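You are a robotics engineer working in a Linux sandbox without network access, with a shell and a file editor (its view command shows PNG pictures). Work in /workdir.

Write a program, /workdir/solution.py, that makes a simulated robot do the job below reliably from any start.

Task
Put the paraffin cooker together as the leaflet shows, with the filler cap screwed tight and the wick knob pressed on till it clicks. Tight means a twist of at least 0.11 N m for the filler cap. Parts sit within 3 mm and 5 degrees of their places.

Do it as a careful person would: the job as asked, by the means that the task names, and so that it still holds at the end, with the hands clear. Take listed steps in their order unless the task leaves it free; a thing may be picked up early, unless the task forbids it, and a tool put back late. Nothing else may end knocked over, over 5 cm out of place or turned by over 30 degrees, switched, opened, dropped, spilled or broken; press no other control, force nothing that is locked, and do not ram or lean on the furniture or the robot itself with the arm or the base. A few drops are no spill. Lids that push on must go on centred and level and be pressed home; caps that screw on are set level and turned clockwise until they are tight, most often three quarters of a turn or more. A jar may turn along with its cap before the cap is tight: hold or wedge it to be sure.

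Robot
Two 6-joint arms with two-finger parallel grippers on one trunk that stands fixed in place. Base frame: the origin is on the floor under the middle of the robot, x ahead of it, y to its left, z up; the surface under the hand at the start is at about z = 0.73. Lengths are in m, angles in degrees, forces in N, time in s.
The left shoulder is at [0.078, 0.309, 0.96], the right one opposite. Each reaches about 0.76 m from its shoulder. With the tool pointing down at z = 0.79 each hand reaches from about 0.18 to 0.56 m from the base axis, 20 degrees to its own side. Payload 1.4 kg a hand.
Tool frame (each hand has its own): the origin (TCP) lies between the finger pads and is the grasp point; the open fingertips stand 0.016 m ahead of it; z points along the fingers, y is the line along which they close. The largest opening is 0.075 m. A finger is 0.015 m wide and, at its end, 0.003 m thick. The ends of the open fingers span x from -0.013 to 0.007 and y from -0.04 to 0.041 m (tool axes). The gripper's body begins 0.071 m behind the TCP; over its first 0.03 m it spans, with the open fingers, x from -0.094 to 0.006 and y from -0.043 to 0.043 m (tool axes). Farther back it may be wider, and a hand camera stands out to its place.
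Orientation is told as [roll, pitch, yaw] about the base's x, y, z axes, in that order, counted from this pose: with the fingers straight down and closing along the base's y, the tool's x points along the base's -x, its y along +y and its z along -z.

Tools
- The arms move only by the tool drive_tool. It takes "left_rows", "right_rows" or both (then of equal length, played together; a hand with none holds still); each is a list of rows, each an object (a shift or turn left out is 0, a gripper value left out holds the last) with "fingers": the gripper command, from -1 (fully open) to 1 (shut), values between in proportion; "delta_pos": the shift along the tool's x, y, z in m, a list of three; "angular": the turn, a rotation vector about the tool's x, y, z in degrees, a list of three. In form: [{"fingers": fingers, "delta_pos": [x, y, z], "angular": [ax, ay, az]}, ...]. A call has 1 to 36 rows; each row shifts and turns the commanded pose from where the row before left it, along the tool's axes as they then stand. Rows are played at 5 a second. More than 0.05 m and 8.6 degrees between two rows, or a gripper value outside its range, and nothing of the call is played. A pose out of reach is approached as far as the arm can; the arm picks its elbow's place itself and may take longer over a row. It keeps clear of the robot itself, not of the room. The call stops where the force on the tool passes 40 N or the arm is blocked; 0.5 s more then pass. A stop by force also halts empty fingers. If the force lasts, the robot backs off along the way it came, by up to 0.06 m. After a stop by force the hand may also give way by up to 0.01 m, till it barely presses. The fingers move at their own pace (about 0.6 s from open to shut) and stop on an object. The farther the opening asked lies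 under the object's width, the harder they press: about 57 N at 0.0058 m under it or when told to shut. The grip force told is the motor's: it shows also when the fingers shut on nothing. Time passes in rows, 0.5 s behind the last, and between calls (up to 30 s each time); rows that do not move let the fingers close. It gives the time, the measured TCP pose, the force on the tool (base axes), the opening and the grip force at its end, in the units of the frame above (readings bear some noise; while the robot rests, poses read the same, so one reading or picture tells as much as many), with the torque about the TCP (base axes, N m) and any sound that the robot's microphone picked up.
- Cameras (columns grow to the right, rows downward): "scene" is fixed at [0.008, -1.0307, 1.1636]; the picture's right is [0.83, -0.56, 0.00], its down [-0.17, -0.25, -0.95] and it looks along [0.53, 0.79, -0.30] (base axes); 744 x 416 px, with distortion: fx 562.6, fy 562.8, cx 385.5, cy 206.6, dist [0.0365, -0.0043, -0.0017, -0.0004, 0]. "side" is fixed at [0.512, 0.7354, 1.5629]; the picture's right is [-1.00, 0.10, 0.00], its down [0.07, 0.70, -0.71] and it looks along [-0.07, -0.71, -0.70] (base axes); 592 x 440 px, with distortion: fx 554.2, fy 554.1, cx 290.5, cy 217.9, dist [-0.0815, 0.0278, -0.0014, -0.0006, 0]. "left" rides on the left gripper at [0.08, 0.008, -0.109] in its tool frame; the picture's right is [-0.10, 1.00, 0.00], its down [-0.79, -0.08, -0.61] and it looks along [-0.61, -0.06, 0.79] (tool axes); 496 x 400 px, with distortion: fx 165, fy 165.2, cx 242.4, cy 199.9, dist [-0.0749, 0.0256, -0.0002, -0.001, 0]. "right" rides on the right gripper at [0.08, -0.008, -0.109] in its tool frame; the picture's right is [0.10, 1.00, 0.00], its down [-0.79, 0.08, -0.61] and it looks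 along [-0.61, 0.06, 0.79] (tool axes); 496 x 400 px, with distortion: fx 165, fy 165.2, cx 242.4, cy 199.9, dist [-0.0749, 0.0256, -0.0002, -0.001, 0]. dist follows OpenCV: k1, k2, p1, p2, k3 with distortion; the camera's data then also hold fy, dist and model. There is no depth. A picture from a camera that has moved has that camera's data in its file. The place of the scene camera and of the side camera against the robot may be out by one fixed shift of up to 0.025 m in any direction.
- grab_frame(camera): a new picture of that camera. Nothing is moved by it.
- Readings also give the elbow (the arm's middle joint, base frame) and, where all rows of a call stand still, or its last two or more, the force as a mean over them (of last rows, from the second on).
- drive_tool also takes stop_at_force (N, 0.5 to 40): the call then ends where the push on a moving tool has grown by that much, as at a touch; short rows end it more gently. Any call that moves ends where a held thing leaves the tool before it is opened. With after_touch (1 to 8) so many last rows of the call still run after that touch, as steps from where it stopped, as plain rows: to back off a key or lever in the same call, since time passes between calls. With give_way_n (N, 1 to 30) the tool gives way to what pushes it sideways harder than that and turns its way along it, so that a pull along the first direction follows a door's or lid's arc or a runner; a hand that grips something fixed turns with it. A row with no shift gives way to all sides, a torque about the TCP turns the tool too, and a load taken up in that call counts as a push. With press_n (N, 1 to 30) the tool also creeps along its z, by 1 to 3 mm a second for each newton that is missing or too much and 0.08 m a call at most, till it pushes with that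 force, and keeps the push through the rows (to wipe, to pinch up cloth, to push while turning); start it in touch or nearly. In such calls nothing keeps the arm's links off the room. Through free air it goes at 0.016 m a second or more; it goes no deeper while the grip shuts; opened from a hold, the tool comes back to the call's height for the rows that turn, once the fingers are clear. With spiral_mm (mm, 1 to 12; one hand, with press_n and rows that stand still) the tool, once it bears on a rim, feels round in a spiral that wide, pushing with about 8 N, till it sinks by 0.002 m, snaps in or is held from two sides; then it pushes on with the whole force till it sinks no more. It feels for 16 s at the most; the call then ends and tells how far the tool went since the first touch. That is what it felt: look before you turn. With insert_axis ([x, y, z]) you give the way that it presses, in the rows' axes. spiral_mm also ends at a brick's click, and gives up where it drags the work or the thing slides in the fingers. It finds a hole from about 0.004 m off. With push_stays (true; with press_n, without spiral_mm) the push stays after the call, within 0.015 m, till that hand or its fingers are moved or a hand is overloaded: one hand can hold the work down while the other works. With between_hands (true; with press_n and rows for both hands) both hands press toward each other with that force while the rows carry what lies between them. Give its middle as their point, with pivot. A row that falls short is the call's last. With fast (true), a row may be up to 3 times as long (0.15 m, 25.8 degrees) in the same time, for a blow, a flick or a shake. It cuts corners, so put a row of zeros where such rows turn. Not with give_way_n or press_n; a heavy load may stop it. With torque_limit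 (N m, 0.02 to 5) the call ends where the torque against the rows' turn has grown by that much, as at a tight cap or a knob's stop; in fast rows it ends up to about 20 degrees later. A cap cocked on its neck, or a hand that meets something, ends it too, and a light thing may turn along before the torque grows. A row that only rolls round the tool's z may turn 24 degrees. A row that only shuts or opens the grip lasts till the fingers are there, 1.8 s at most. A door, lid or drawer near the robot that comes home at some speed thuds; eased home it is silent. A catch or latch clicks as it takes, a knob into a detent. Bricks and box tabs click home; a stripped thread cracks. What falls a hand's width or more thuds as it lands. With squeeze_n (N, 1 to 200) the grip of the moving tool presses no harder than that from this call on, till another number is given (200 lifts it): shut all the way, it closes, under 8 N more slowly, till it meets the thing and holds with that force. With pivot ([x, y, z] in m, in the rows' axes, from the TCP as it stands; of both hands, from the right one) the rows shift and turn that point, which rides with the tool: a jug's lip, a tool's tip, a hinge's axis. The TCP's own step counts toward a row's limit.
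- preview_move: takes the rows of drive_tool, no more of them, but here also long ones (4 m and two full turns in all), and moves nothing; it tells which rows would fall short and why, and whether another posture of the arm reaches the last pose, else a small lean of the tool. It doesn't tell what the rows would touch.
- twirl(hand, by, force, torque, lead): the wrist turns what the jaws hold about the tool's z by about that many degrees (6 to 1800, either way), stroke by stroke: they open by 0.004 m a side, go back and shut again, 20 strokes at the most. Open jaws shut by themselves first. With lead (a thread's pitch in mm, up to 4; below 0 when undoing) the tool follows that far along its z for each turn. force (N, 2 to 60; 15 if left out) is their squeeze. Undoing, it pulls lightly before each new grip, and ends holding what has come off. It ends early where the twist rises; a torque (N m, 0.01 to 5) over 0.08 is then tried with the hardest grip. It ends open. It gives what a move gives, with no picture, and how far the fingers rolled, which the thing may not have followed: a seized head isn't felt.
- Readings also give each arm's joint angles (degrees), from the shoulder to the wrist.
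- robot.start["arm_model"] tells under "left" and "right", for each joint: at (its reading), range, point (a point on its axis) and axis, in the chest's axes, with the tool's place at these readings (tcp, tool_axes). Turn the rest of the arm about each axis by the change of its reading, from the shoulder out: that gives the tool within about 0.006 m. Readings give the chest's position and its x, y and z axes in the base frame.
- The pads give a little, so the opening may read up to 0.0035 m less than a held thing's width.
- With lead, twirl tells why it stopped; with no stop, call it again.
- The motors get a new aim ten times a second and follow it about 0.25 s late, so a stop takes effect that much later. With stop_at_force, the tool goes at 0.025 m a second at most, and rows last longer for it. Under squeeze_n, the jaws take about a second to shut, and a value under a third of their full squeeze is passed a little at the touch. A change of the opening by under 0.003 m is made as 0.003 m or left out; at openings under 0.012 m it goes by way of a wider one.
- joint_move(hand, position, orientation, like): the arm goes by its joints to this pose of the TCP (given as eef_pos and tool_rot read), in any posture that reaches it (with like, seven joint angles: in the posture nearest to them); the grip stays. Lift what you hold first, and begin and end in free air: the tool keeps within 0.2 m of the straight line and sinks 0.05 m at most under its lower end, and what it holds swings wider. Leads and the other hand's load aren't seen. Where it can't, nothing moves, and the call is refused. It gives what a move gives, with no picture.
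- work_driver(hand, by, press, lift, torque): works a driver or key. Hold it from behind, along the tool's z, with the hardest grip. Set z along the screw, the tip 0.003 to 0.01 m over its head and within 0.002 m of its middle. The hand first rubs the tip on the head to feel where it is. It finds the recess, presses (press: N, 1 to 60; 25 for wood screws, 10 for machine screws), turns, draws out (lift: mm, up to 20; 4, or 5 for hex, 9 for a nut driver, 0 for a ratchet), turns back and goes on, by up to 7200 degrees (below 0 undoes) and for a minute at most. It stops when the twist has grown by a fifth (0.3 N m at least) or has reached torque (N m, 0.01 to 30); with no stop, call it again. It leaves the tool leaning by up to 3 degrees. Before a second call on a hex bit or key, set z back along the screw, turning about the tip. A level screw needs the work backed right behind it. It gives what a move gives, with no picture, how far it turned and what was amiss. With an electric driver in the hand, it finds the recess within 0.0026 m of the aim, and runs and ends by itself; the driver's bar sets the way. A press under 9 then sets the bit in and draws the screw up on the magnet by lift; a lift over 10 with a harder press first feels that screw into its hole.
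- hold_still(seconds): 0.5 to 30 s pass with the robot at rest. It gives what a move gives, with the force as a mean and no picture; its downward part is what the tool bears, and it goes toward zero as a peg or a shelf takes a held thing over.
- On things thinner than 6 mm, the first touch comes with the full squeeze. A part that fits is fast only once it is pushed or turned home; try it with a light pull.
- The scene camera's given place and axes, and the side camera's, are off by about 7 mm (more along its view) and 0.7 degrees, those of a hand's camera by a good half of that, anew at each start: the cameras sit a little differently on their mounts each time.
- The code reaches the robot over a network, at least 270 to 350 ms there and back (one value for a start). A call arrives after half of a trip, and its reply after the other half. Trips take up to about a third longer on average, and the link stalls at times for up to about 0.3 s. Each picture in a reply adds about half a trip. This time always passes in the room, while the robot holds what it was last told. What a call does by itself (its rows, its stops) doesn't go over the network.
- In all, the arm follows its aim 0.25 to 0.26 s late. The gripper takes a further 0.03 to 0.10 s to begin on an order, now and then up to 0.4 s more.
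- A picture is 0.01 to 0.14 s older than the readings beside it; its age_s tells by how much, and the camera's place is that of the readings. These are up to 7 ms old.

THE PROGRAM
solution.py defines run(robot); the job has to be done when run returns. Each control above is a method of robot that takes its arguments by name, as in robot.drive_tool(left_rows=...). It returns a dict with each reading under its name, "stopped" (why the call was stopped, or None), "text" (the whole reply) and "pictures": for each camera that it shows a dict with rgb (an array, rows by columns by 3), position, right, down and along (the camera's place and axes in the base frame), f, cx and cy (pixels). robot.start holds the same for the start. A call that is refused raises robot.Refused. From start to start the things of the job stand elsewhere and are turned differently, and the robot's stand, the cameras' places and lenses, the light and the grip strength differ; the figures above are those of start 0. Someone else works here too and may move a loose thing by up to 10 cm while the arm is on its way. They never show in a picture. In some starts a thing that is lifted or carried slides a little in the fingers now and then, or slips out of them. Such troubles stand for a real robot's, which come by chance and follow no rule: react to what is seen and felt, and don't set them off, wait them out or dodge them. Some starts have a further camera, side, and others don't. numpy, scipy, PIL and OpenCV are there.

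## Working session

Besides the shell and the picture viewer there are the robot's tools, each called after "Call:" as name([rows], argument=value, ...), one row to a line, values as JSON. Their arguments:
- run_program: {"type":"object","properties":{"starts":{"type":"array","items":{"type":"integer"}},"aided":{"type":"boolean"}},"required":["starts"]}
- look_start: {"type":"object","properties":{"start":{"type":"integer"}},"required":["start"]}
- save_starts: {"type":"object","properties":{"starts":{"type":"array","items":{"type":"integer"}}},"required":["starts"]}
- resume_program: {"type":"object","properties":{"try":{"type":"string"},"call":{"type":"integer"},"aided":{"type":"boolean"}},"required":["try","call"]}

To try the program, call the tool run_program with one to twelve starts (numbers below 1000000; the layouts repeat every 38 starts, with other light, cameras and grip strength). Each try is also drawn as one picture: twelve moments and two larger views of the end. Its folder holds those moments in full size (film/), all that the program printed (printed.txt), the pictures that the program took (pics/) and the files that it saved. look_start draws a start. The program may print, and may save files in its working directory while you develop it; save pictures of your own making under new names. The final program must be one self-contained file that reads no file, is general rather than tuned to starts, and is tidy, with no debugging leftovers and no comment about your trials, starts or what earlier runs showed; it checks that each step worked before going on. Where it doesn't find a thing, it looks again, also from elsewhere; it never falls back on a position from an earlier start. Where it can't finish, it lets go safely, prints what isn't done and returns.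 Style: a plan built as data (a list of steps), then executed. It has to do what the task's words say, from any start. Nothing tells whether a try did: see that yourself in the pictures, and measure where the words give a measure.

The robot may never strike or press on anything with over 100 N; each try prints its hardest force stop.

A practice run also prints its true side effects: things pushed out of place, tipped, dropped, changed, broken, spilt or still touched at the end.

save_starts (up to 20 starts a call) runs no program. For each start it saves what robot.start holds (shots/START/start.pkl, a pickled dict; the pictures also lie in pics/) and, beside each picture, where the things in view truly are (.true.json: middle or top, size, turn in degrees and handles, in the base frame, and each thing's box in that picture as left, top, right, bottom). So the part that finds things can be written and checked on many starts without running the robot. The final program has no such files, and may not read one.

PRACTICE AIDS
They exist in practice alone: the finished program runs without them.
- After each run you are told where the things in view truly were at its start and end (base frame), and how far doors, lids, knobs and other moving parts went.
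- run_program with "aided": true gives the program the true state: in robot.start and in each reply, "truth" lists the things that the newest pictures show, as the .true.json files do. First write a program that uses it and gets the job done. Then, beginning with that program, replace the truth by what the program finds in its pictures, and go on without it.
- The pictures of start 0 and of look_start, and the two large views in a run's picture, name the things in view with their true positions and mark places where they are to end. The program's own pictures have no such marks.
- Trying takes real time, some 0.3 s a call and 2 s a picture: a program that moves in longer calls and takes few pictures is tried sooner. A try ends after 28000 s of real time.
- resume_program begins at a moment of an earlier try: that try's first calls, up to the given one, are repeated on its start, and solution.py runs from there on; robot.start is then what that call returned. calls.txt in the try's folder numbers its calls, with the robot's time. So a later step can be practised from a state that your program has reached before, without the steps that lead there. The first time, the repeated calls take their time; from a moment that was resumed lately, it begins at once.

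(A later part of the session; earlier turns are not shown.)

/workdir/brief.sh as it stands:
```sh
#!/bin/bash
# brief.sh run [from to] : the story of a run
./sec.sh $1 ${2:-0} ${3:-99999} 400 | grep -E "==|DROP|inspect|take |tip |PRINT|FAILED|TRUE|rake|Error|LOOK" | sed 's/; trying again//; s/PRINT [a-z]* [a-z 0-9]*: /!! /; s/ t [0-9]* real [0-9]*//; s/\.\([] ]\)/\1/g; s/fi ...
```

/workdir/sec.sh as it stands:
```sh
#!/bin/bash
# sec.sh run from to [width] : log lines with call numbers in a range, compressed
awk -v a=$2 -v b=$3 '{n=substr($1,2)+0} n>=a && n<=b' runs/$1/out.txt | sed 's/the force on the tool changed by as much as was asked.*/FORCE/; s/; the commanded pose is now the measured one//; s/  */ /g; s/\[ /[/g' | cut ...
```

Call:
run_program(starts=[1036,1037,1038,1039,1040,1041,1042,1043,1044,1045,1046,1047])

```text
start 1036: the program ran to its end; ended at 1202 s after 664 calls; force stops 0; side effects: none; picture: runs/029_start1036/film.png
truly, at the start (base frame, m): cooker tank middle [0.462, -0.092, 0.773], turned -93.0 degrees; wick carrier middle [0.37, 0.089, 0.749], turned -114.0 degrees; inner flame tube middle [0.307, -0.251, 0.772], turned 75.0 degrees; outer flame tube middle [0.311, -0.324, 0.772], turned -4.0 degrees; burner jacket middle [0.422, -0.53, 0.777], turned -90.0 degrees; flame spreader middle [0.315, -0.182, 0.744], turned 10.0 degrees; filler strainer middle [0.389, 0.155, 0.746], turned 137.0 degrees; cooker leg middle [0.46, 0.285, 0.798], turned -90.0 degrees; cooker leg middle [0.505, 0.285, 0.798], turned -90.0 degrees; cooker leg middle [0.55, 0.285, 0.798], turned -90.0 degrees; cooker leg middle [0.595, 0.285, 0.798], turned -90.0 degrees; cooker top middle [0.53, 0.14, 0.744], turned -92.0 degrees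; pot stand middle [0.493, -0.34, 0.745], turned -110.0 degrees; filler cap middle [0.298, 0.037, 0.741], turned 122.0 degrees; wick knob middle [0.748, 0.289, 0.739], turned 50.0 degrees; blue mailer right front ear middle [0.324, 0.553, 0.731], turned to -0.0 degrees (shut 90.0, open 0.0)
truly, at the end (base frame, m): cooker tank middle [0.467, -0.096, 0.773], turned -96.0 degrees; wick carrier middle [0.466, -0.096, 0.799], turned -150.0 degrees; inner flame tube middle [0.467, -0.096, 0.844], turned 24.0 degrees; outer flame tube middle [0.468, -0.096, 0.838], turned -24.0 degrees; burner jacket middle [0.467, -0.095, 0.843], turned -35.0 degrees; flame spreader middle [0.467, -0.096, 0.89], turned 5.0 degrees; filler strainer middle [0.474, -0.02, 0.802], turned 18.0 degrees; cooker leg middle [0.517, -0.158, 0.842], turned -128.0 degrees; cooker leg middle [0.529, -0.045, 0.842], turned -141.0 degrees; cooker leg middle [0.405, -0.146, 0.842], turned -141.0 degrees; cooker leg middle [0.417, -0.034, 0.842], turned -140.0 degrees; cooker top middle [0.467, -0.096, 0.907], turned -96.0 degrees; pot stand middle [0.467, -0.096, 0.923], turned -96.0 degrees; filler cap middle [0.475, -0.019, 0.81], turned 117.0 degrees; wick knob middle [0.39, -0.088, 0.81], turned 12.0 degrees; blue mailer right front ear middle [0.324, 0.553, 0.731], turned to -0.0 degrees (shut 90.0, open 0.0)
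truly, parts that move: blue mailer right front ear turns from 90 (shut) to 0 (open) degrees: -0 at the start, -0 to -0 on the way, -0 at the end; blue mailer right inner wall turns from 90 (shut) to 0 (open) degrees: 0 at the start, 0 to 0 on the way, 0 at the end
put in filler strainer: the filler strainer slipped out of the fingers; trying again
put in pot stand: the pot stand is off centre; trying again

start 1037: the program ran to its end; ended at 946 s after 531 calls; force stops 0; side effects: none; picture: runs/029_start1037/film.png
truly, at the start (base frame, m): cooker tank middle [0.461, -0.14, 0.773], turned -88.0 degrees; wick carrier middle [0.289, 0.019, 0.749], turned -142.0 degrees; inner flame tube middle [0.297, -0.189, 0.772], turned 16.0 degrees; outer flame tube middle [0.259, -0.33, 0.772], turned -108.0 degrees; burner jacket middle [0.492, -0.56, 0.777], turned 162.0 degrees; flame spreader middle [0.302, -0.444, 0.744], turned 119.0 degrees; filler strainer middle [0.308, 0.11, 0.746], turned 98.0 degrees; cooker leg middle [0.41, 0.235, 0.798], turned -90.0 degrees; cooker leg middle [0.455, 0.235, 0.798], turned -90.0 degrees; cooker leg middle [0.5, 0.235, 0.798], turned -90.0 degrees; cooker leg middle [0.545, 0.235, 0.798], turned -90.0 degrees; cooker top middle [0.501, 0.098, 0.744], turned -90.0 degrees; pot stand middle [0.481, -0.365, 0.745], turned -92.0 degrees; filler cap middle [0.315, 0.189, 0.741], turned 24.0 degrees; wick knob middle [0.357, 0.095, 0.739], turned -72.0 degrees; blue mailer right inner wall middle [0.357, 0.435, 0.731], turned to 0.0 degrees (shut 90.0, open 0.0)
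truly, at the end (base frame, m): cooker tank middle [0.461, -0.142, 0.773], turned -86.0 degrees; wick carrier middle [0.461, -0.142, 0.799], turned 174.0 degrees; inner flame tube middle [0.461, -0.141, 0.844], turned -10.0 degrees; outer flame tube middle [0.461, -0.142, 0.838], turned -14.0 degrees; burner jacket middle [0.461, -0.142, 0.843], turned -148.0 degrees; flame spreader middle [0.462, -0.141, 0.89], turned -176.0 degrees; filler strainer middle [0.457, -0.065, 0.802], turned 87.0 degrees; cooker leg middle [0.521, -0.194, 0.842], turned -101.0 degrees; cooker leg middle [0.409, -0.202, 0.842], turned -131.0 degrees; cooker leg middle [0.514, -0.081, 0.842], turned -131.0 degrees; cooker leg middle [0.401, -0.089, 0.842], turned -131.0 degrees; cooker top middle [0.462, -0.141, 0.907], turned -86.0 degrees; pot stand middle [0.463, -0.141, 0.923], turned -86.0 degrees; filler cap middle [0.456, -0.065, 0.81], turned 12.0 degrees; wick knob middle [0.385, -0.147, 0.81], turned -112.0 degrees; blue mailer right front ear middle [0.274, 0.503, 0.731], turned to -0.0 degrees (shut 90.0, open 0.0)
truly, parts that move: blue mailer right inner wall turns from 90 (shut) to 0 (open) degrees: 0 at the start, 0 to 0 on the way, 0 at the end; blue mailer right front ear turns from 90 (shut) to 0 (open) degrees: -0 at the start, -0 to -0 on the way, -0 at the end

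start 1038: the program ran to its end; ended at 1768 s after 660 calls; force stops 0; side effects: ps jacket on the floor; picture: runs/029_start1038/film.png
truly, at the start (base frame, m): cooker tank middle [0.386, -0.146, 0.773], turned -87.0 degrees; wick carrier middle [0.226, 0.103, 0.749], turned 143.0 degrees; inner flame tube middle [0.284, 0.026, 0.772], turned 59.0 degrees; outer flame tube middle [0.256, -0.515, 0.772], turned -154.0 degrees; burner jacket middle [0.381, -0.566, 0.777], turned -136.0 degrees; flame spreader middle [0.295, -0.331, 0.744], turned -151.0 degrees; filler strainer middle [0.238, -0.213, 0.746], turned -130.0 degrees; cooker leg middle [0.359, 0.235, 0.798], turned -90.0 degrees; cooker leg middle [0.404, 0.235, 0.798], turned -90.0 degrees; cooker leg middle [0.449, 0.235, 0.798], turned -90.0 degrees; cooker leg middle [0.494, 0.235, 0.798], turned -90.0 degrees; cooker top middle [0.439, 0.084, 0.744], turned -89.0 degrees; pot stand middle [0.454, -0.37, 0.745], turned -95.0 degrees; filler cap middle [0.215, 0.178, 0.741], turned 152.0 degrees; wick knob middle [0.58, 0.229, 0.739], turned -77.0 degrees; candle pack middle [0.422, 0.348, 0.748], turned 0.0 degrees
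truly, at the end (base frame, m): cooker tank middle [0.391, -0.146, 0.773], turned -92.0 degrees; wick carrier middle [0.391, -0.147, 0.799], turned 66.0 degrees; inner flame tube middle [0.391, -0.146, 0.844], turned 26.0 degrees; outer flame tube middle [0.392, -0.146, 0.838], turned -50.0 degrees; burner jacket middle [0.315, -1.27, 0.051], turned 126.0 degrees; flame spreader middle [0.295, -0.331, 0.744], turned -151.0 degrees; filler strainer middle [0.394, -0.07, 0.802], turned 168.0 degrees; cooker leg middle [0.359, 0.235, 0.798], turned -90.0 degrees; cooker leg middle [0.404, 0.235, 0.798], turned -90.0 degrees; cooker leg middle [0.449, 0.235, 0.798], turned -90.0 degrees; cooker leg middle [0.494, 0.235, 0.798], turned -90.0 degrees; cooker top middle [0.439, 0.084, 0.744], turned -89.0 degrees; pot stand middle [0.455, -0.369, 0.745], turned -94.0 degrees; filler cap middle [0.395, -0.07, 0.81], turned 59.0 degrees; wick knob middle [0.314, -0.143, 0.81], turned -94.0 degrees; blue mailer right wall top middle [0.307, 0.466, 0.731], turned to 0.0 degrees (shut 90.0, open 0.0)
truly, parts that move: blue mailer right inner wall turns from 90 (shut) to 0 (open) degrees: 0 at the start, 0 to 0 on the way, 0 at the end; blue mailer right wall top turns from 90 (shut) to 0 (open) degrees: 0 at the start, 0 to 0 on the way, 0 at the end; blue mailer right front ear turns from 90 (shut) to 0 (open) degrees: -0 at the start, -0 to -0 on the way, -0 at the end; blue mailer right outer wall turns from 90 (shut) to 0 (open) degrees: -0 at the start, -0 to -0 on the way, -0 at the end
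put in burner jacket: the burner jacket slipped out of the fingers; trying again
put in burner jacket: the right hand was stopped on its way; trying again
put in burner jacket: the burner jacket is out of reach; trying again
put in burner jacket: the burner jacket did not stay where it was left; trying again
put in burner jacket: the left hand was stopped on its way; trying again
put in burner jacket: the burner jacket is out of reach; trying again
put in burner jacket: the burner jacket is not to be found; trying again
Stopped: the right hand was stopped on its way. Not done: put in burner jacket, put in flame spreader, put in leg 1, put in leg 2, put in leg 3, put in leg 4, put in cooker top, put in pot stand

start 1039: the program ran to its end; ended at 1138 s after 622 calls; force stops 0; side effects: none; picture: runs/029_start1039/film.png
truly, at the start (base frame, m): cooker tank middle [0.512, -0.139, 0.773], turned -87.0 degrees; wick carrier middle [0.355, -0.154, 0.749], turned -93.0 degrees; inner flame tube middle [0.381, -0.298, 0.772], turned 86.0 degrees; outer flame tube middle [0.387, -0.395, 0.772], turned -84.0 degrees; burner jacket middle [0.483, -0.534, 0.777], turned -88.0 degrees; flame spreader middle [0.373, -0.514, 0.744], turned 177.0 degrees; filler strainer middle [0.381, -0.062, 0.746], turned 1.0 degrees; cooker leg middle [0.51, 0.235, 0.798], turned -90.0 degrees; cooker leg middle [0.555, 0.235, 0.798], turned -90.0 degrees; cooker leg middle [0.6, 0.235, 0.798], turned -90.0 degrees; cooker leg middle [0.645, 0.235, 0.798], turned -90.0 degrees; cooker top middle [0.587, 0.083, 0.744], turned -90.0 degrees; pot stand middle [0.592, -0.367, 0.745], turned -90.0 degrees; filler cap middle [0.374, 0.243, 0.741], turned -4.0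 degrees; wick knob middle [0.371, 0.141, 0.739], turned -174.0 degrees
truly, at the end (base frame, m): cooker tank middle [0.513, -0.14, 0.773], turned -87.0 degrees; wick carrier middle [0.512, -0.14, 0.799], turned -106.0 degrees; inner flame tube middle [0.513, -0.14, 0.844], turned 105.0 degrees; outer flame tube middle [0.513, -0.139, 0.838], turned -51.0 degrees; burner jacket middle [0.513, -0.139, 0.843], turned -42.0 degrees; flame spreader middle [0.514, -0.14, 0.89], turned -134.0 degrees; filler strainer middle [0.509, -0.064, 0.802], turned -11.0 degrees; cooker leg middle [0.572, -0.194, 0.842], turned -87.0 degrees; cooker leg middle [0.459, -0.2, 0.842], turned -131.0 degrees; cooker leg middle [0.566, -0.08, 0.842], turned -131.0 degrees; cooker leg middle [0.453, -0.087, 0.842], turned -53.0 degrees; cooker top middle [0.513, -0.14, 0.907], turned -87.0 degrees; pot stand middle [0.515, -0.14, 0.923], turned -87.0 degrees; filler cap middle [0.509, -0.063, 0.81], turned -47.0 degrees; wick knob middle [0.436, -0.144, 0.81], turned 143.0 degrees; blue mailer right front ear middle [0.374, 0.503, 0.731], turned to -0.0 degrees (shut 90.0, open 0.0)
truly, parts that move: blue mailer right front ear turns from 90 (shut) to 0 (open) degrees: -0 at the start, -0 to -0 on the way, -0 at the end; blue mailer right inner wall turns from 90 (shut) to 0 (open) degrees: 0 at the start, 0 to 0 on the way, 0 at the end
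put in leg 4: the leg 4 slipped out of the fingers; trying again
put in pot stand: the pot stand is off centre; trying again

start 1040: the program ran to its end; ended at 1110 s after 608 calls; force stops 0; side effects: none; picture: runs/029_start1040/film.png
truly, at the start (base frame, m): cooker tank middle [0.489, -0.073, 0.773], turned -88.0 degrees; wick carrier middle [0.371, 0.3, 0.749], turned 36.0 degrees; inner flame tube middle [0.639, -0.168, 0.772], turned 39.0 degrees; outer flame tube middle [0.403, -0.29, 0.772], turned 78.0 degrees; burner jacket middle [0.69, -0.513, 0.777], turned 117.0 degrees; flame spreader middle [0.403, -0.419, 0.744], turned 5.0 degrees; filler strainer middle [0.359, 0.11, 0.746], turned -11.0 degrees; cooker leg middle [0.51, 0.285, 0.798], turned -90.0 degrees; cooker leg middle [0.555, 0.285, 0.798], turned -90.0 degrees; cooker leg middle [0.6, 0.285, 0.798], turned -90.0 degrees; cooker leg middle [0.645, 0.285, 0.798], turned -90.0 degrees; cooker top middle [0.549, 0.16, 0.744], turned 3.0 degrees; pot stand middle [0.571, -0.316, 0.745], turned -96.0 degrees; filler cap middle [0.374, 0.232, 0.741], turned 96.0 degrees; wick knob middle [0.76, 0.154, 0.739], turned -118.0 degrees; blue mailer right front ear middle [0.374, 0.553, 0.731], turned to -0.0 degrees (shut 90.0, open 0.0)
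truly, at the end (base frame, m): cooker tank middle [0.49, -0.071, 0.773], turned -86.0 degrees; wick carrier middle [0.491, -0.072, 0.799], turned -21.0 degrees; inner flame tube middle [0.491, -0.071, 0.844], turned 58.0 degrees; outer flame tube middle [0.491, -0.071, 0.838], turned 112.0 degrees; burner jacket middle [0.49, -0.071, 0.843], turned 148.0 degrees; flame spreader middle [0.491, -0.071, 0.89], turned 54.0 degrees; filler strainer middle [0.484, 0.006, 0.802], turned -6.0 degrees; cooker leg middle [0.551, -0.123, 0.842], turned -146.0 degrees; cooker leg middle [0.438, -0.132, 0.842], turned -131.0 degrees; cooker leg middle [0.542, -0.01, 0.842], turned -130.0 degrees; cooker leg middle [0.429, -0.019, 0.842], turned -130.0 degrees; cooker top middle [0.491, -0.071, 0.907], turned 4.0 degrees; pot stand middle [0.492, -0.072, 0.923], turned -86.0 degrees; filler cap middle [0.484, 0.005, 0.81], turned 115.0 degrees; wick knob middle [0.413, -0.077, 0.81], turned -133.0 degrees; blue mailer right front ear middle [0.374, 0.553, 0.731], turned to -0.0 degrees (shut 90.0, open 0.0)
truly, parts that move: blue mailer right front ear turns from 90 (shut) to 0 (open) degrees: -0 at the start, -0 to -0 on the way, -0 at the end; blue mailer right inner wall turns from 90 (shut) to 0 (open) degrees: 0 at the start, 0 to 0 on the way, 0 at the end

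start 1041: the program ran to its end; ended at 1228 s after 674 calls; force stops 0; side effects: none; picture: runs/029_start1041/film.png
truly, at the start (base frame, m): cooker tank middle [0.522, -0.145, 0.773], turned -90.0 degrees; wick carrier middle [0.362, -0.002, 0.749], turned -114.0 degrees; inner flame tube middle [0.35, -0.468, 0.772], turned 23.0 degrees; outer flame tube middle [0.368, -0.215, 0.772], turned -29.0 degrees; burner jacket middle [0.5, -0.529, 0.777], turned -97.0 degrees; flame spreader middle [0.369, -0.317, 0.744], turned -63.0 degrees; filler strainer middle [0.396, 0.307, 0.746], turned 89.0 degrees; cooker leg middle [0.51, 0.235, 0.798], turned -90.0 degrees; cooker leg middle [0.555, 0.235, 0.798], turned -90.0 degrees; cooker leg middle [0.6, 0.235, 0.798], turned -90.0 degrees; cooker leg middle [0.645, 0.235, 0.798], turned -90.0 degrees; cooker top middle [0.551, 0.084, 0.744], turned -174.0 degrees; pot stand middle [0.595, -0.353, 0.745], turned -89.0 degrees; filler cap middle [0.666, -0.115, 0.741], turned 71.0 degrees; wick knob middle [0.373, 0.195, 0.739], turned -105.0 degrees; blue mailer right front ear middle [0.374, 0.503, 0.731], turned to -0.0 degrees (shut 90.0, open 0.0)
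truly, at the end (base frame, m): cooker tank middle [0.525, -0.146, 0.773], turned -90.0 degrees; wick carrier middle [0.525, -0.146, 0.799], turned -127.0 degrees; inner flame tube middle [0.525, -0.146, 0.844], turned 68.0 degrees; outer flame tube middle [0.525, -0.146, 0.838], turned -28.0 degrees; burner jacket middle [0.525, -0.146, 0.843], turned -51.0 degrees; flame spreader middle [0.525, -0.146, 0.89], turned -46.0 degrees; filler strainer middle [0.524, -0.069, 0.802], turned 14.0 degrees; cooker leg middle [0.581, -0.203, 0.842], turned -90.0 degrees; cooker leg middle [0.581, -0.09, 0.842], turned -142.0 degrees; cooker leg middle [0.468, -0.203, 0.842], turned -137.0 degrees; cooker leg middle [0.468, -0.09, 0.842], turned -136.0 degrees; cooker top middle [0.525, -0.147, 0.907], turned -180.0 degrees; pot stand middle [0.526, -0.145, 0.923], turned -89.0 degrees; filler cap middle [0.524, -0.069, 0.81], turned 12.0 degrees; wick knob middle [0.448, -0.146, 0.81], turned -149.0 degrees; blue mailer right front ear middle [0.374, 0.503, 0.731], turned to -0.0 degrees (shut 90.0, open 0.0)
truly, parts that move: blue mailer right front ear turns from 90 (shut) to 0 (open) degrees: -0 at the start, -0 to -0 on the way, -0 at the end; blue mailer right inner wall turns from 90 (shut) to 0 (open) degrees: 0 at the start, 0 to 0 on the way, 0 at the end
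put in wick carrier: the wick carrier is not where it was; trying again

start 1042: the program ran to its end; ended at 1059 s after 590 calls; force stops 0; side effects: none; picture: runs/029_start1042/film.png
truly, at the start (base frame, m): cooker tank middle [0.542, -0.148, 0.773], turned -95.0 degrees; wick carrier middle [0.378, -0.106, 0.749], turned 14.0 degrees; inner flame tube middle [0.38, -0.189, 0.772], turned -133.0 degrees; outer flame tube middle [0.367, -0.372, 0.772], turned 47.0 degrees; burner jacket middle [0.518, -0.556, 0.777], turned 94.0 degrees; flame spreader middle [0.382, -0.483, 0.744], turned 168.0 degrees; filler strainer middle [0.473, 0.289, 0.746], turned 68.0 degrees; cooker leg middle [0.51, 0.235, 0.798], turned -90.0 degrees; cooker leg middle [0.555, 0.235, 0.798], turned -90.0 degrees; cooker leg middle [0.6, 0.235, 0.798], turned -90.0 degrees; cooker leg middle [0.645, 0.235, 0.798], turned -90.0 degrees; cooker top middle [0.542, 0.084, 0.744], turned -95.0 degrees; pot stand middle [0.53, -0.383, 0.745], turned -87.0 degrees; filler cap middle [0.376, -0.027, 0.741], turned 126.0 degrees; wick knob middle [0.434, 0.228, 0.739], turned 116.0 degrees; blue mailer right front ear middle [0.374, 0.503, 0.731], turned to -0.0 degrees (shut 90.0, open 0.0)
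truly, at the end (base frame, m): cooker tank middle [0.545, -0.15, 0.773], turned -97.0 degrees; wick carrier middle [0.545, -0.15, 0.799], turned -37.0 degrees; inner flame tube middle [0.545, -0.15, 0.844], turned -126.0 degrees; outer flame tube middle [0.546, -0.15, 0.838], turned 84.0 degrees; burner jacket middle [0.546, -0.149, 0.843], turned 128.0 degrees; flame spreader middle [0.546, -0.149, 0.89], turned -140.0 degrees; filler strainer middle [0.555, -0.074, 0.802], turned 46.0 degrees; cooker leg middle [0.594, -0.214, 0.842], turned -100.0 degrees; cooker leg middle [0.608, -0.102, 0.842], turned -127.0 degrees; cooker leg middle [0.482, -0.2, 0.842], turned -142.0 degrees; cooker leg middle [0.496, -0.087, 0.842], turned -142.0 degrees; cooker top middle [0.545, -0.15, 0.907], turned -97.0 degrees; pot stand middle [0.546, -0.15, 0.923], turned -97.0 degrees; filler cap middle [0.555, -0.074, 0.81], turned 119.0 degrees; wick knob middle [0.469, -0.141, 0.81], turned 108.0 degrees; blue mailer right front ear middle [0.374, 0.503, 0.731], turned to -0.0 degrees (shut 90.0, open 0.0)
truly, parts that move: blue mailer right front ear turns from 90 (shut) to 0 (open) degrees: -0 at the start, -0 to -0 on the way, -0 at the end; blue mailer right inner wall turns from 90 (shut) to 0 (open) degrees: 0 at the start, 0 to 0 on the way, 0 at the end

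start 1043: the program ran to its end; ended at 1070 s after 591 calls; force stops 0; side effects: none; picture: runs/029_start1043/film.png
truly, at the start (base frame, m): cooker tank middle [0.472, -0.045, 0.773], turned -90.0 degrees; wick carrier middle [0.362, 0.425, 0.749], turned 16.0 degrees; inner flame tube middle [0.357, -0.205, 0.772], turned 74.0 degrees; outer flame tube middle [0.334, -0.42, 0.772], turned 58.0 degrees; burner jacket middle [0.565, -0.471, 0.777], turned -154.0 degrees; flame spreader middle [0.342, -0.323, 0.744], turned -34.0 degrees; filler strainer middle [0.335, 0.101, 0.746], turned -142.0 degrees; cooker leg middle [0.459, 0.335, 0.798], turned -90.0 degrees; cooker leg middle [0.504, 0.335, 0.798], turned -90.0 degrees; cooker leg middle [0.549, 0.335, 0.798], turned -90.0 degrees; cooker leg middle [0.594, 0.335, 0.798], turned -90.0 degrees; cooker top middle [0.542, 0.194, 0.744], turned -91.0 degrees; pot stand middle [0.539, -0.269, 0.745], turned -85.0 degrees; filler cap middle [0.659, 0.352, 0.741], turned 95.0 degrees; wick knob middle [0.353, 0.314, 0.739], turned -25.0 degrees; blue mailer right inner wall middle [0.407, 0.535, 0.731], turned to 0.0 degrees (shut 90.0, open 0.0)
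truly, at the end (base frame, m): cooker tank middle [0.473, -0.045, 0.773], turned -89.0 degrees; wick carrier middle [0.472, -0.045, 0.799], turned -59.0 degrees; inner flame tube middle [0.473, -0.045, 0.844], turned 94.0 degrees; outer flame tube middle [0.473, -0.045, 0.838], turned 135.0 degrees; burner jacket middle [0.474, -0.044, 0.843], turned -110.0 degrees; flame spreader middle [0.473, -0.045, 0.89], turned 27.0 degrees; filler strainer middle [0.472, 0.032, 0.802], turned -141.0 degrees; cooker leg middle [0.531, -0.101, 0.842], turned -134.0 degrees; cooker leg middle [0.528, 0.012, 0.842], turned -134.0 degrees; cooker leg middle [0.417, -0.103, 0.842], turned -133.0 degrees; cooker leg middle [0.415, 0.01, 0.842], turned -132.0 degrees; cooker top middle [0.473, -0.045, 0.907], turned -89.0 degrees; pot stand middle [0.475, -0.044, 0.923], turned -89.0 degrees; filler cap middle [0.471, 0.032, 0.81], turned 52.0 degrees; wick knob middle [0.396, -0.047, 0.81], turned -23.0 degrees; blue mailer right front ear middle [0.324, 0.603, 0.731], turned to -0.0 degrees (shut 90.0, open 0.0)
truly, parts that move: blue mailer right inner wall turns from 90 (shut) to 0 (open) degrees: 0 at the start, 0 to 0 on the way, 0 at the end; blue mailer right front ear turns from 90 (shut) to 0 (open) degrees: -0 at the start, -0 to -0 on the way, -0 at the end

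start 1044: the program ran to its end; ended at 984 s after 541 calls; force stops 0; side effects: none; picture: runs/029_start1044/film.png
truly, at the start (base frame, m): cooker tank middle [0.41, -0.206, 0.773], turned -90.0 degrees; wick carrier middle [0.27, 0.212, 0.749], turned 148.0 degrees; inner flame tube middle [0.268, -0.297, 0.772], turned 0.0 degrees; outer flame tube middle [0.299, -0.45, 0.772], turned 160.0 degrees; burner jacket middle [0.418, -0.62, 0.777], turned -116.0 degrees; flame spreader middle [0.29, -0.586, 0.744], turned -18.0 degrees; filler strainer middle [0.566, 0.241, 0.746], turned 178.0 degrees; cooker leg middle [0.41, 0.185, 0.798], turned -90.0 degrees; cooker leg middle [0.455, 0.185, 0.798], turned -90.0 degrees; cooker leg middle [0.5, 0.185, 0.798], turned -90.0 degrees; cooker leg middle [0.545, 0.185, 0.798], turned -90.0 degrees; cooker top middle [0.555, 0.032, 0.744], turned -93.0 degrees; pot stand middle [0.462, -0.423, 0.745], turned -89.0 degrees; filler cap middle [0.622, 0.23, 0.741], turned -125.0 degrees; wick knob middle [0.274, 0.035, 0.739], turned 90.0 degrees; blue mailer right inner wall middle [0.357, 0.385, 0.731], turned to 0.0 degrees (shut 90.0, open 0.0)
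truly, at the end (base frame, m): cooker tank middle [0.413, -0.208, 0.773], turned -96.0 degrees; wick carrier middle [0.412, -0.208, 0.799], turned 83.0 degrees; inner flame tube middle [0.412, -0.208, 0.844], turned -21.0 degrees; outer flame tube middle [0.412, -0.208, 0.838], turned -146.0 degrees; burner jacket middle [0.412, -0.208, 0.843], turned -63.0 degrees; flame spreader middle [0.412, -0.208, 0.89], turned 50.0 degrees; filler strainer middle [0.42, -0.132, 0.802], turned 152.0 degrees; cooker leg middle [0.463, -0.27, 0.842], turned -96.0 degrees; cooker leg middle [0.35, -0.259, 0.842], turned -97.0 degrees; cooker leg middle [0.474, -0.158, 0.842], turned -126.0 degrees; cooker leg middle [0.362, -0.146, 0.842], turned -127.0 degrees; cooker top middle [0.412, -0.208, 0.907], turned -96.0 degrees; pot stand middle [0.412, -0.208, 0.923], turned -96.0 degrees; filler cap middle [0.42, -0.132, 0.81], turned -176.0 degrees; wick knob middle [0.336, -0.2, 0.81], turned 26.0 degrees; blue mailer right front ear middle [0.274, 0.453, 0.731], turned to -0.0 degrees (shut 90.0, open 0.0)
truly, parts that move: blue mailer right inner wall turns from 90 (shut) to 0 (open) degrees: 0 at the start, 0 to 0 on the way, 0 at the end; blue mailer right front ear turns from 90 (shut) to 0 (open) degrees: -0 at the start, -0 to -0 on the way, -0 at the end

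start 1045: the program ran to its end; ended at 1021 s after 553 calls; force stops 0; side effects: none; picture: runs/029_start1045/film.png
truly, at the start (base frame, m): cooker tank middle [0.484, -0.147, 0.773], turned -87.0 degrees; wick carrier middle [0.335, 0.198, 0.749], turned -54.0 degrees; inner flame tube middle [0.321, -0.515, 0.772], turned -126.0 degrees; outer flame tube middle [0.314, -0.388, 0.772], turned -142.0 degrees; burner jacket middle [0.444, -0.566, 0.777], turned -66.0 degrees; flame spreader middle [0.403, -0.406, 0.744], turned 10.0 degrees; filler strainer middle [0.323, 0.117, 0.746], turned -22.0 degrees; cooker leg middle [0.459, 0.235, 0.798], turned -90.0 degrees; cooker leg middle [0.504, 0.235, 0.798], turned -90.0 degrees; cooker leg middle [0.549, 0.235, 0.798], turned -90.0 degrees; cooker leg middle [0.594, 0.235, 0.798], turned -90.0 degrees; cooker top middle [0.529, 0.087, 0.744], turned -94.0 degrees; pot stand middle [0.553, -0.377, 0.745], turned -86.0 degrees; filler cap middle [0.367, 0.268, 0.741], turned -86.0 degrees; wick knob middle [0.315, 0.336, 0.739], turned 36.0 degrees; blue mailer right front ear middle [0.324, 0.503, 0.731], turned to -0.0 degrees (shut 90.0, open 0.0)
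truly, at the end (base frame, m): cooker tank middle [0.484, -0.147, 0.773], turned -88.0 degrees; wick carrier middle [0.484, -0.147, 0.799], turned -94.0 degrees; inner flame tube middle [0.484, -0.147, 0.844], turned -63.0 degrees; outer flame tube middle [0.485, -0.146, 0.838], turned -81.0 degrees; burner jacket middle [0.484, -0.147, 0.843], turned -20.0 degrees; flame spreader middle [0.485, -0.146, 0.89], turned 42.0 degrees; filler strainer middle [0.482, -0.07, 0.802], turned -50.0 degrees; cooker leg middle [0.543, -0.202, 0.842], turned -88.0 degrees; cooker leg middle [0.43, -0.205, 0.842], turned -132.0 degrees; cooker leg middle [0.539, -0.089, 0.842], turned -133.0 degrees; cooker leg middle [0.426, -0.092, 0.842], turned -134.0 degrees; cooker top middle [0.485, -0.147, 0.907], turned -88.0 degrees; pot stand middle [0.485, -0.146, 0.923], turned -88.0 degrees; filler cap middle [0.482, -0.07, 0.81], turned -115.0 degrees; wick knob middle [0.407, -0.149, 0.81], turned -52.0 degrees; blue mailer right front ear middle [0.324, 0.503, 0.731], turned to -0.0 degrees (shut 90.0, open 0.0)
truly, parts that move: blue mailer right front ear turns from 90 (shut) to 0 (open) degrees: -0 at the start, -0 to -0 on the way, -0 at the end; blue mailer right inner wall turns from 90 (shut) to 0 (open) degrees: 0 at the start, 0 to 0 on the way, 0 at the end

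start 1046: the program ran to its end; ended at 1029 s after 541 calls; force stops 0; side effects: none; picture: runs/029_start1046/film.png
truly, at the start (base frame, m): cooker tank middle [0.466, -0.134, 0.773], turned -88.0 degrees; wick carrier middle [0.315, -0.164, 0.749], turned 101.0 degrees; inner flame tube middle [0.393, -0.546, 0.772], turned 155.0 degrees; outer flame tube middle [0.361, -0.346, 0.772], turned 48.0 degrees; burner jacket middle [0.483, -0.521, 0.777], turned -90.0 degrees; flame spreader middle [0.377, -0.441, 0.744], turned 74.0 degrees; filler strainer middle [0.627, -0.201, 0.746], turned -119.0 degrees; cooker leg middle [0.46, 0.235, 0.798], turned -90.0 degrees; cooker leg middle [0.505, 0.235, 0.798], turned -90.0 degrees; cooker leg middle [0.55, 0.235, 0.798], turned -90.0 degrees; cooker leg middle [0.595, 0.235, 0.798], turned -90.0 degrees; cooker top middle [0.522, 0.089, 0.744], turned -88.0 degrees; pot stand middle [0.531, -0.351, 0.745], turned -91.0 degrees; filler cap middle [0.357, 0.314, 0.741], turned 49.0 degrees; wick knob middle [0.318, -0.059, 0.739], turned 119.0 degrees; blue mailer right front ear middle [0.324, 0.503, 0.731], turned to -0.0 degrees (shut 90.0, open 0.0)
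truly, at the end (base frame, m): cooker tank middle [0.467, -0.133, 0.773], turned -87.0 degrees; wick carrier middle [0.467, -0.133, 0.799], turned 73.0 degrees; inner flame tube middle [0.467, -0.133, 0.844], turned 173.0 degrees; outer flame tube middle [0.467, -0.134, 0.838], turned 81.0 degrees; burner jacket middle [0.468, -0.134, 0.843], turned -41.0 degrees; flame spreader middle [0.468, -0.133, 0.89], turned 122.0 degrees; filler strainer middle [0.464, -0.056, 0.802], turned -122.0 degrees; cooker leg middle [0.526, -0.187, 0.842], turned -101.0 degrees; cooker leg middle [0.413, -0.192, 0.842], turned -133.0 degrees; cooker leg middle [0.521, -0.074, 0.842], turned -132.0 degrees; cooker leg middle [0.408, -0.079, 0.842], turned -132.0 degrees; cooker top middle [0.467, -0.134, 0.907], turned -87.0 degrees; pot stand middle [0.468, -0.134, 0.923], turned -87.0 degrees; filler cap middle [0.464, -0.056, 0.81], turned 21.0 degrees; wick knob middle [0.39, -0.137, 0.81], turned 70.0 degrees; blue mailer right front ear middle [0.324, 0.503, 0.731], turned to -0.0 degrees (shut 90.0, open 0.0)
truly, parts that move: blue mailer right front ear turns from 90 (shut) to 0 (open) degrees: -0 at the start, -0 to -0 on the way, -0 at the end; blue mailer right inner wall turns from 90 (shut) to 0 (open) degrees: 0 at the start, 0 to 0 on the way, 0 at the end
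put in wick knob: the wick knob is not where it was; trying again

start 1047: the program ran to its end; ended at 1013 s after 573 calls; force stops 0; side effects: none; picture: runs/029_start1047/film.png
truly, at the start (base frame, m): cooker tank middle [0.543, -0.107, 0.773], turned -90.0 degrees; wick carrier middle [0.381, -0.242, 0.749], turned -13.0 degrees; inner flame tube middle [0.403, -0.416, 0.772], turned 53.0 degrees; outer flame tube middle [0.376, -0.102, 0.772], turned 103.0 degrees; burner jacket middle [0.567, -0.51, 0.777], turned 60.0 degrees; flame spreader middle [0.395, -0.327, 0.744], turned -23.0 degrees; filler strainer middle [0.339, 0.369, 0.746], turned -141.0 degrees; cooker leg middle [0.51, 0.285, 0.798], turned -90.0 degrees; cooker leg middle [0.555, 0.285, 0.798], turned -90.0 degrees; cooker leg middle [0.6, 0.285, 0.798], turned -90.0 degrees; cooker leg middle [0.645, 0.285, 0.798], turned -90.0 degrees; cooker top middle [0.555, 0.112, 0.744], turned -92.0 degrees; pot stand middle [0.543, -0.325, 0.745], turned -95.0 degrees; filler cap middle [0.4, 0.118, 0.741], turned 27.0 degrees; wick knob middle [0.357, 0.046, 0.739], turned -101.0 degrees; blue mailer right front ear middle [0.374, 0.553, 0.731], turned to -0.0 degrees (shut 90.0, open 0.0)
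truly, at the end (base frame, m): cooker tank middle [0.544, -0.109, 0.773], turned -90.0 degrees; wick carrier middle [0.544, -0.108, 0.799], turned -10.0 degrees; inner flame tube middle [0.545, -0.108, 0.844], turned 84.0 degrees; outer flame tube middle [0.546, -0.108, 0.838], turned 88.0 degrees; burner jacket middle [0.545, -0.108, 0.843], turned 106.0 degrees; flame spreader middle [0.545, -0.108, 0.89], turned -8.0 degrees; filler strainer middle [0.544, -0.032, 0.802], turned 145.0 degrees; cooker leg middle [0.601, -0.165, 0.842], turned -103.0 degrees; cooker leg middle [0.601, -0.052, 0.842], turned -134.0 degrees; cooker leg middle [0.488, -0.165, 0.842], turned -135.0 degrees; cooker leg middle [0.487, -0.052, 0.842], turned -134.0 degrees; cooker top middle [0.545, -0.109, 0.907], turned -90.0 degrees; pot stand middle [0.547, -0.108, 0.923], turned -90.0 degrees; filler cap middle [0.544, -0.032, 0.811], turned 48.0 degrees; wick knob middle [0.467, -0.109, 0.81], turned -147.0 degrees; blue mailer right front ear middle [0.374, 0.553, 0.731], turned to -0.0 degrees (shut 90.0, open 0.0)
truly, parts that move: blue mailer right front ear turns from 90 (shut) to 0 (open) degrees: -0 at the start, -0 to -0 on the way, -0 at the end; blue mailer right inner wall turns from 90 (shut) to 0 (open) degrees: 0 at the start, 0 to 0 on the way, 0 at the end
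```

```bash
cd /workdir && ./brief.sh 029_start1038 | sed -n '/== put in jacket/,$p' | head -80
```

```text
[302] == put in jacket
[302] take jacket right lean 20 yaw 345 cost 2.8
[313] !! the jacket slipped out of the fingers
[313] LOOK FOR jacket
[326] inspect jacket False 0.29/1 0.30/90 [397 -421 50] t90 h90 None
[332] inspect jacket False 0.25/0 0.17/90 [422 -636 50] t90 h90 None
[338] inspect jacket False 0.23/0 0.30/90 [432 -351 50] t90 h135 None
[370] !! the right hand was stopped on its way
[370] !! the jacket is out of reach
[370] LOOK FOR jacket
[383] inspect jacket False 0.29/2 0.21/90 [265 63 50] t90 h-0 None
[389] inspect jacket False 0.18/0 0.25/90 [265 33 50] t90 h-0 None
[395] inspect jacket True 0.27/0 0.42/92 [388 171 50] t92 h90 None
[411] inspect jacket False 0.30/2 [408 171 50] t92 h90 None
[411] !! the jacket did not stay where it was left
[411] LOOK FOR jacket
[427] inspect jacket False 0.28/0 [398 69 50] t90 h30 None
[434] inspect jacket False 0.29/0 [403 264 50] t90 h-0 None
[440] inspect jacket False 0.35/2 0.36/89 [383 269 50] t90 h15 None
[474] inspect jacket False 0.21/0 0.27/90 [275 470 50] t90 h-0 None
[477] !! the left hand was stopped on its way
[477] !! the jacket is out of reach
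[477] LOOK FOR jacket
[492] inspect jacket False 0.16/0 0.22/90 [265 -237 50] t90 h15 None
[499] inspect jacket False 0.18/0 0.26/90 [265 28 50] t90 h-0 None
[507] inspect jacket False 0.17/90 [250 -92 50] t90 h-0 None
[542] inspect jacket False 0.24/0 0.22/90 [300 470 50] t90 h-0 None
[548] inspect jacket False 0.22/0 0.21/89 [425 435 50] t90 h75 None
[552] inspect jacket False 0.11/0 0.20/90 [820 520 50] t90 h75 None
[586] inspect jacket False 0.15/0 0.16/90 [285 -645 50] t90 h90 None
[592] inspect jacket False 0.17/0 0.17/90 [200 -645 50] t90 h90 None
[599] inspect jacket False 0.14/0 0.18/90 [195 -545 50] t90 h90 None
[599] !! the jacket is not to be found
[599] LOOK FOR jacket
[614] inspect jacket False 0.20/0 0.22/90 [165 -527 50] t90 h-0 None
[621] inspect jacket False 0.17/0 0.13/90 [190 -627 50] t90 h-0 None
[628] inspect jacket False 0.17/0 0.14/90 [210 -632 50] t90 h-0 None
[659] PRINT Stopped: the right hand was stopped on its way Not done: put in jacket, put in spreader, put in leg 1, put in leg 2, put in
```

View /workdir/runs/029_start1038/film.png

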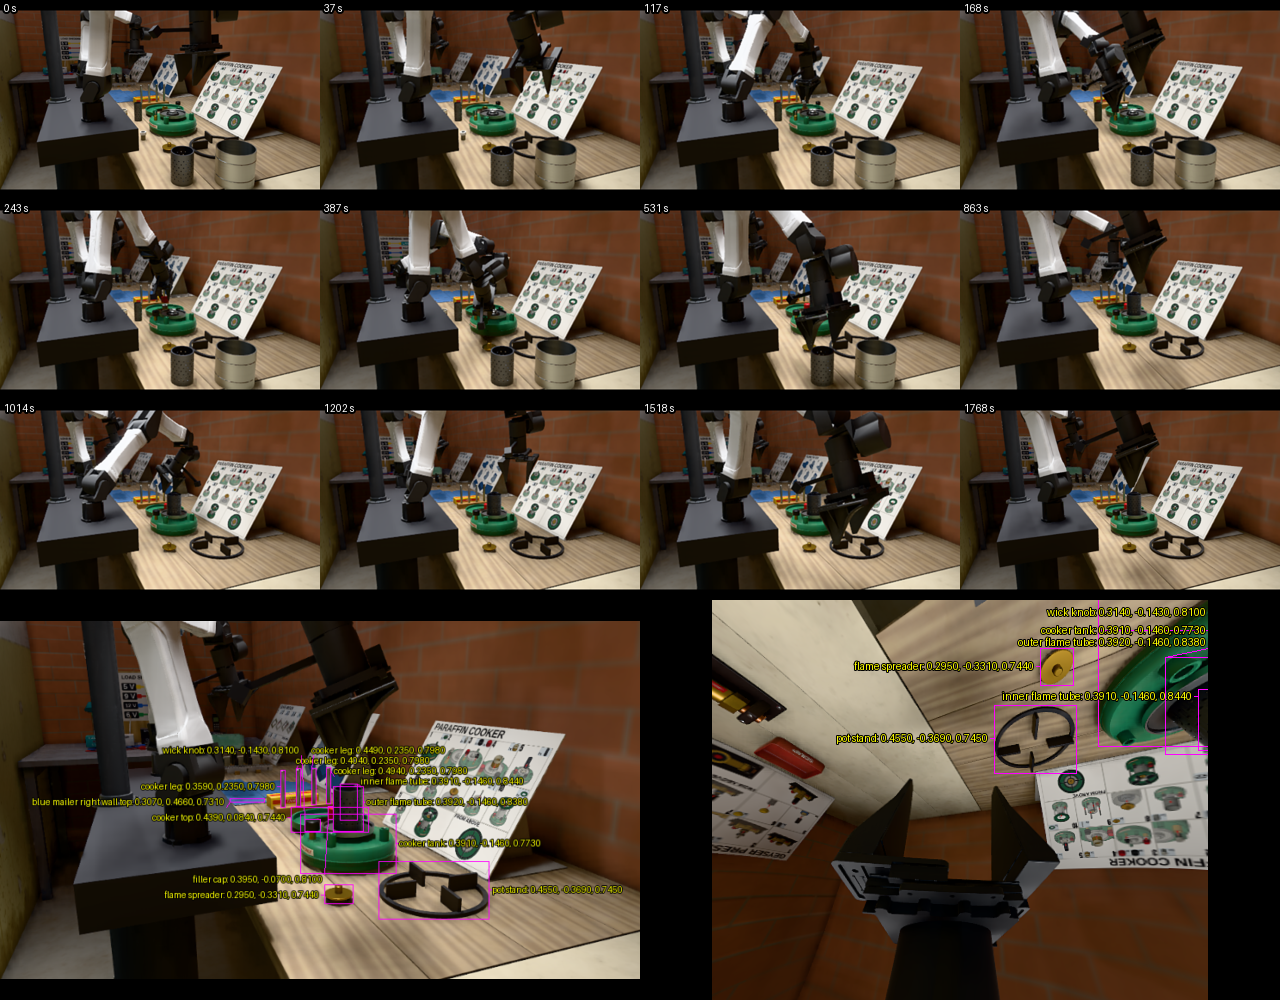

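```bash
cd /workdir && ./sec.sh 029_start1038 300 316 250; sed -n 300,316p runs/029_start1038/calls.txt | cut -c1-200; grep -n "JACKET" -A6 src/parts.py | head -40; grep -l "jacket slipped" runs/*/out.txt runs/*/printed.txt | head -20
```

```text
[302] seen [0.5, 0.44]
[302] look 302 right tank:253/0.60/0.9 tank~:253/0.60/0.7 outer:211/0.44/4.4 outer:178/0.50/1.9
[302] == put in burner jacket t 586 real 1278
[302] take burner jacket right lean 20 yaw 345 cost 2.8
[305] look 305 right jacke:274/0.55/1.6 jacke~:276/0.55/0.6 stand:336/0.71/1.8
[308] look 308 right jacke:278/0.53/1.0 jacke~:279/0.53/0.8 stand:340/0.71/0.9
[312] taken [27.5 -49. 85.5] lag [0.3 0.6 0.9] F [0.9 -0.4 -2.4] Mz -0.03 open 2.0 
[312] set_down tank [0. 0. 0.]
[313] SAYS heard: thud | stopped in row 9 (right hand): the held thing left the tool
[313] PRINT put in burner jacket: the burner jacket slipped out of the fingers; trying again
[313] LOOK FOR burner jacket
[314] SAYS heard: thud
300 582.8 s drive_tool
301 586.1 s drive_tool
302 586.4 s grab_frame
303 589.8 s drive_tool
304 595.0 s drive_tool
305 595.3 s grab_frame
306 596.8 s drive_tool
307 599.2 s drive_tool
308 599.5 s grab_frame
309 601.1 s drive_tool
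310 603.0 s drive_tool
311 604.7 s drive_tool
312 606.0 s drive_tool
313 608.8 s drive_tool
314 610.9 s drive_tool
315 613.6 s drive_tool
316 613.9 s grab_frame
142:JACKET = Kind(50, 94, [tube(47.2, 49.9, 94.2)], bulk=[(0, 0, 47, 50, 0, 94)],
143-              grips=[Grip(3, 72, gap=6, aside=y) for y in (-48.5, 48.5)],
144-              falls=Falls((90,), 20, [Grip(5.5, z, gap=9, ahead=x, aside=y) for z, x in ((86, 0), (78, 12), (93, 0))
145-                                      for y in (-48.5, 48.5)], reversible=True))
146-SPREADER = Kind(24, 27, [Lathe([(0, 0), (13, 0), (13, 10.4), (23.5, 10.4), (23.5, 12.4), (6.2, 12.4), (6.2, 26.5),
147-                                (0, 26.5)], '...ss|c.')], ring(16, 12, BRASS),
148-                bulk=[(0, 0, 0, 13, 0, 10), (0, 0, 0, 24, 10, 12.5), (0, 0, 0, 6, 0, 27)], grips=[Grip(12, 15)],
runs/013_start75/out.txt
runs/017_start52/out.txt
runs/022_start2/out.txt
runs/023_start1004/out.txt
runs/025_start1034/out.txt
runs/029_start1038/out.txt
runs/013_start75/printed.txt
runs/017_start52/printed.txt
runs/022_start2/printed.txt
runs/023_start1004/printed.txt
runs/025_start1034/printed.txt
runs/029_start1038/printed.txt
```

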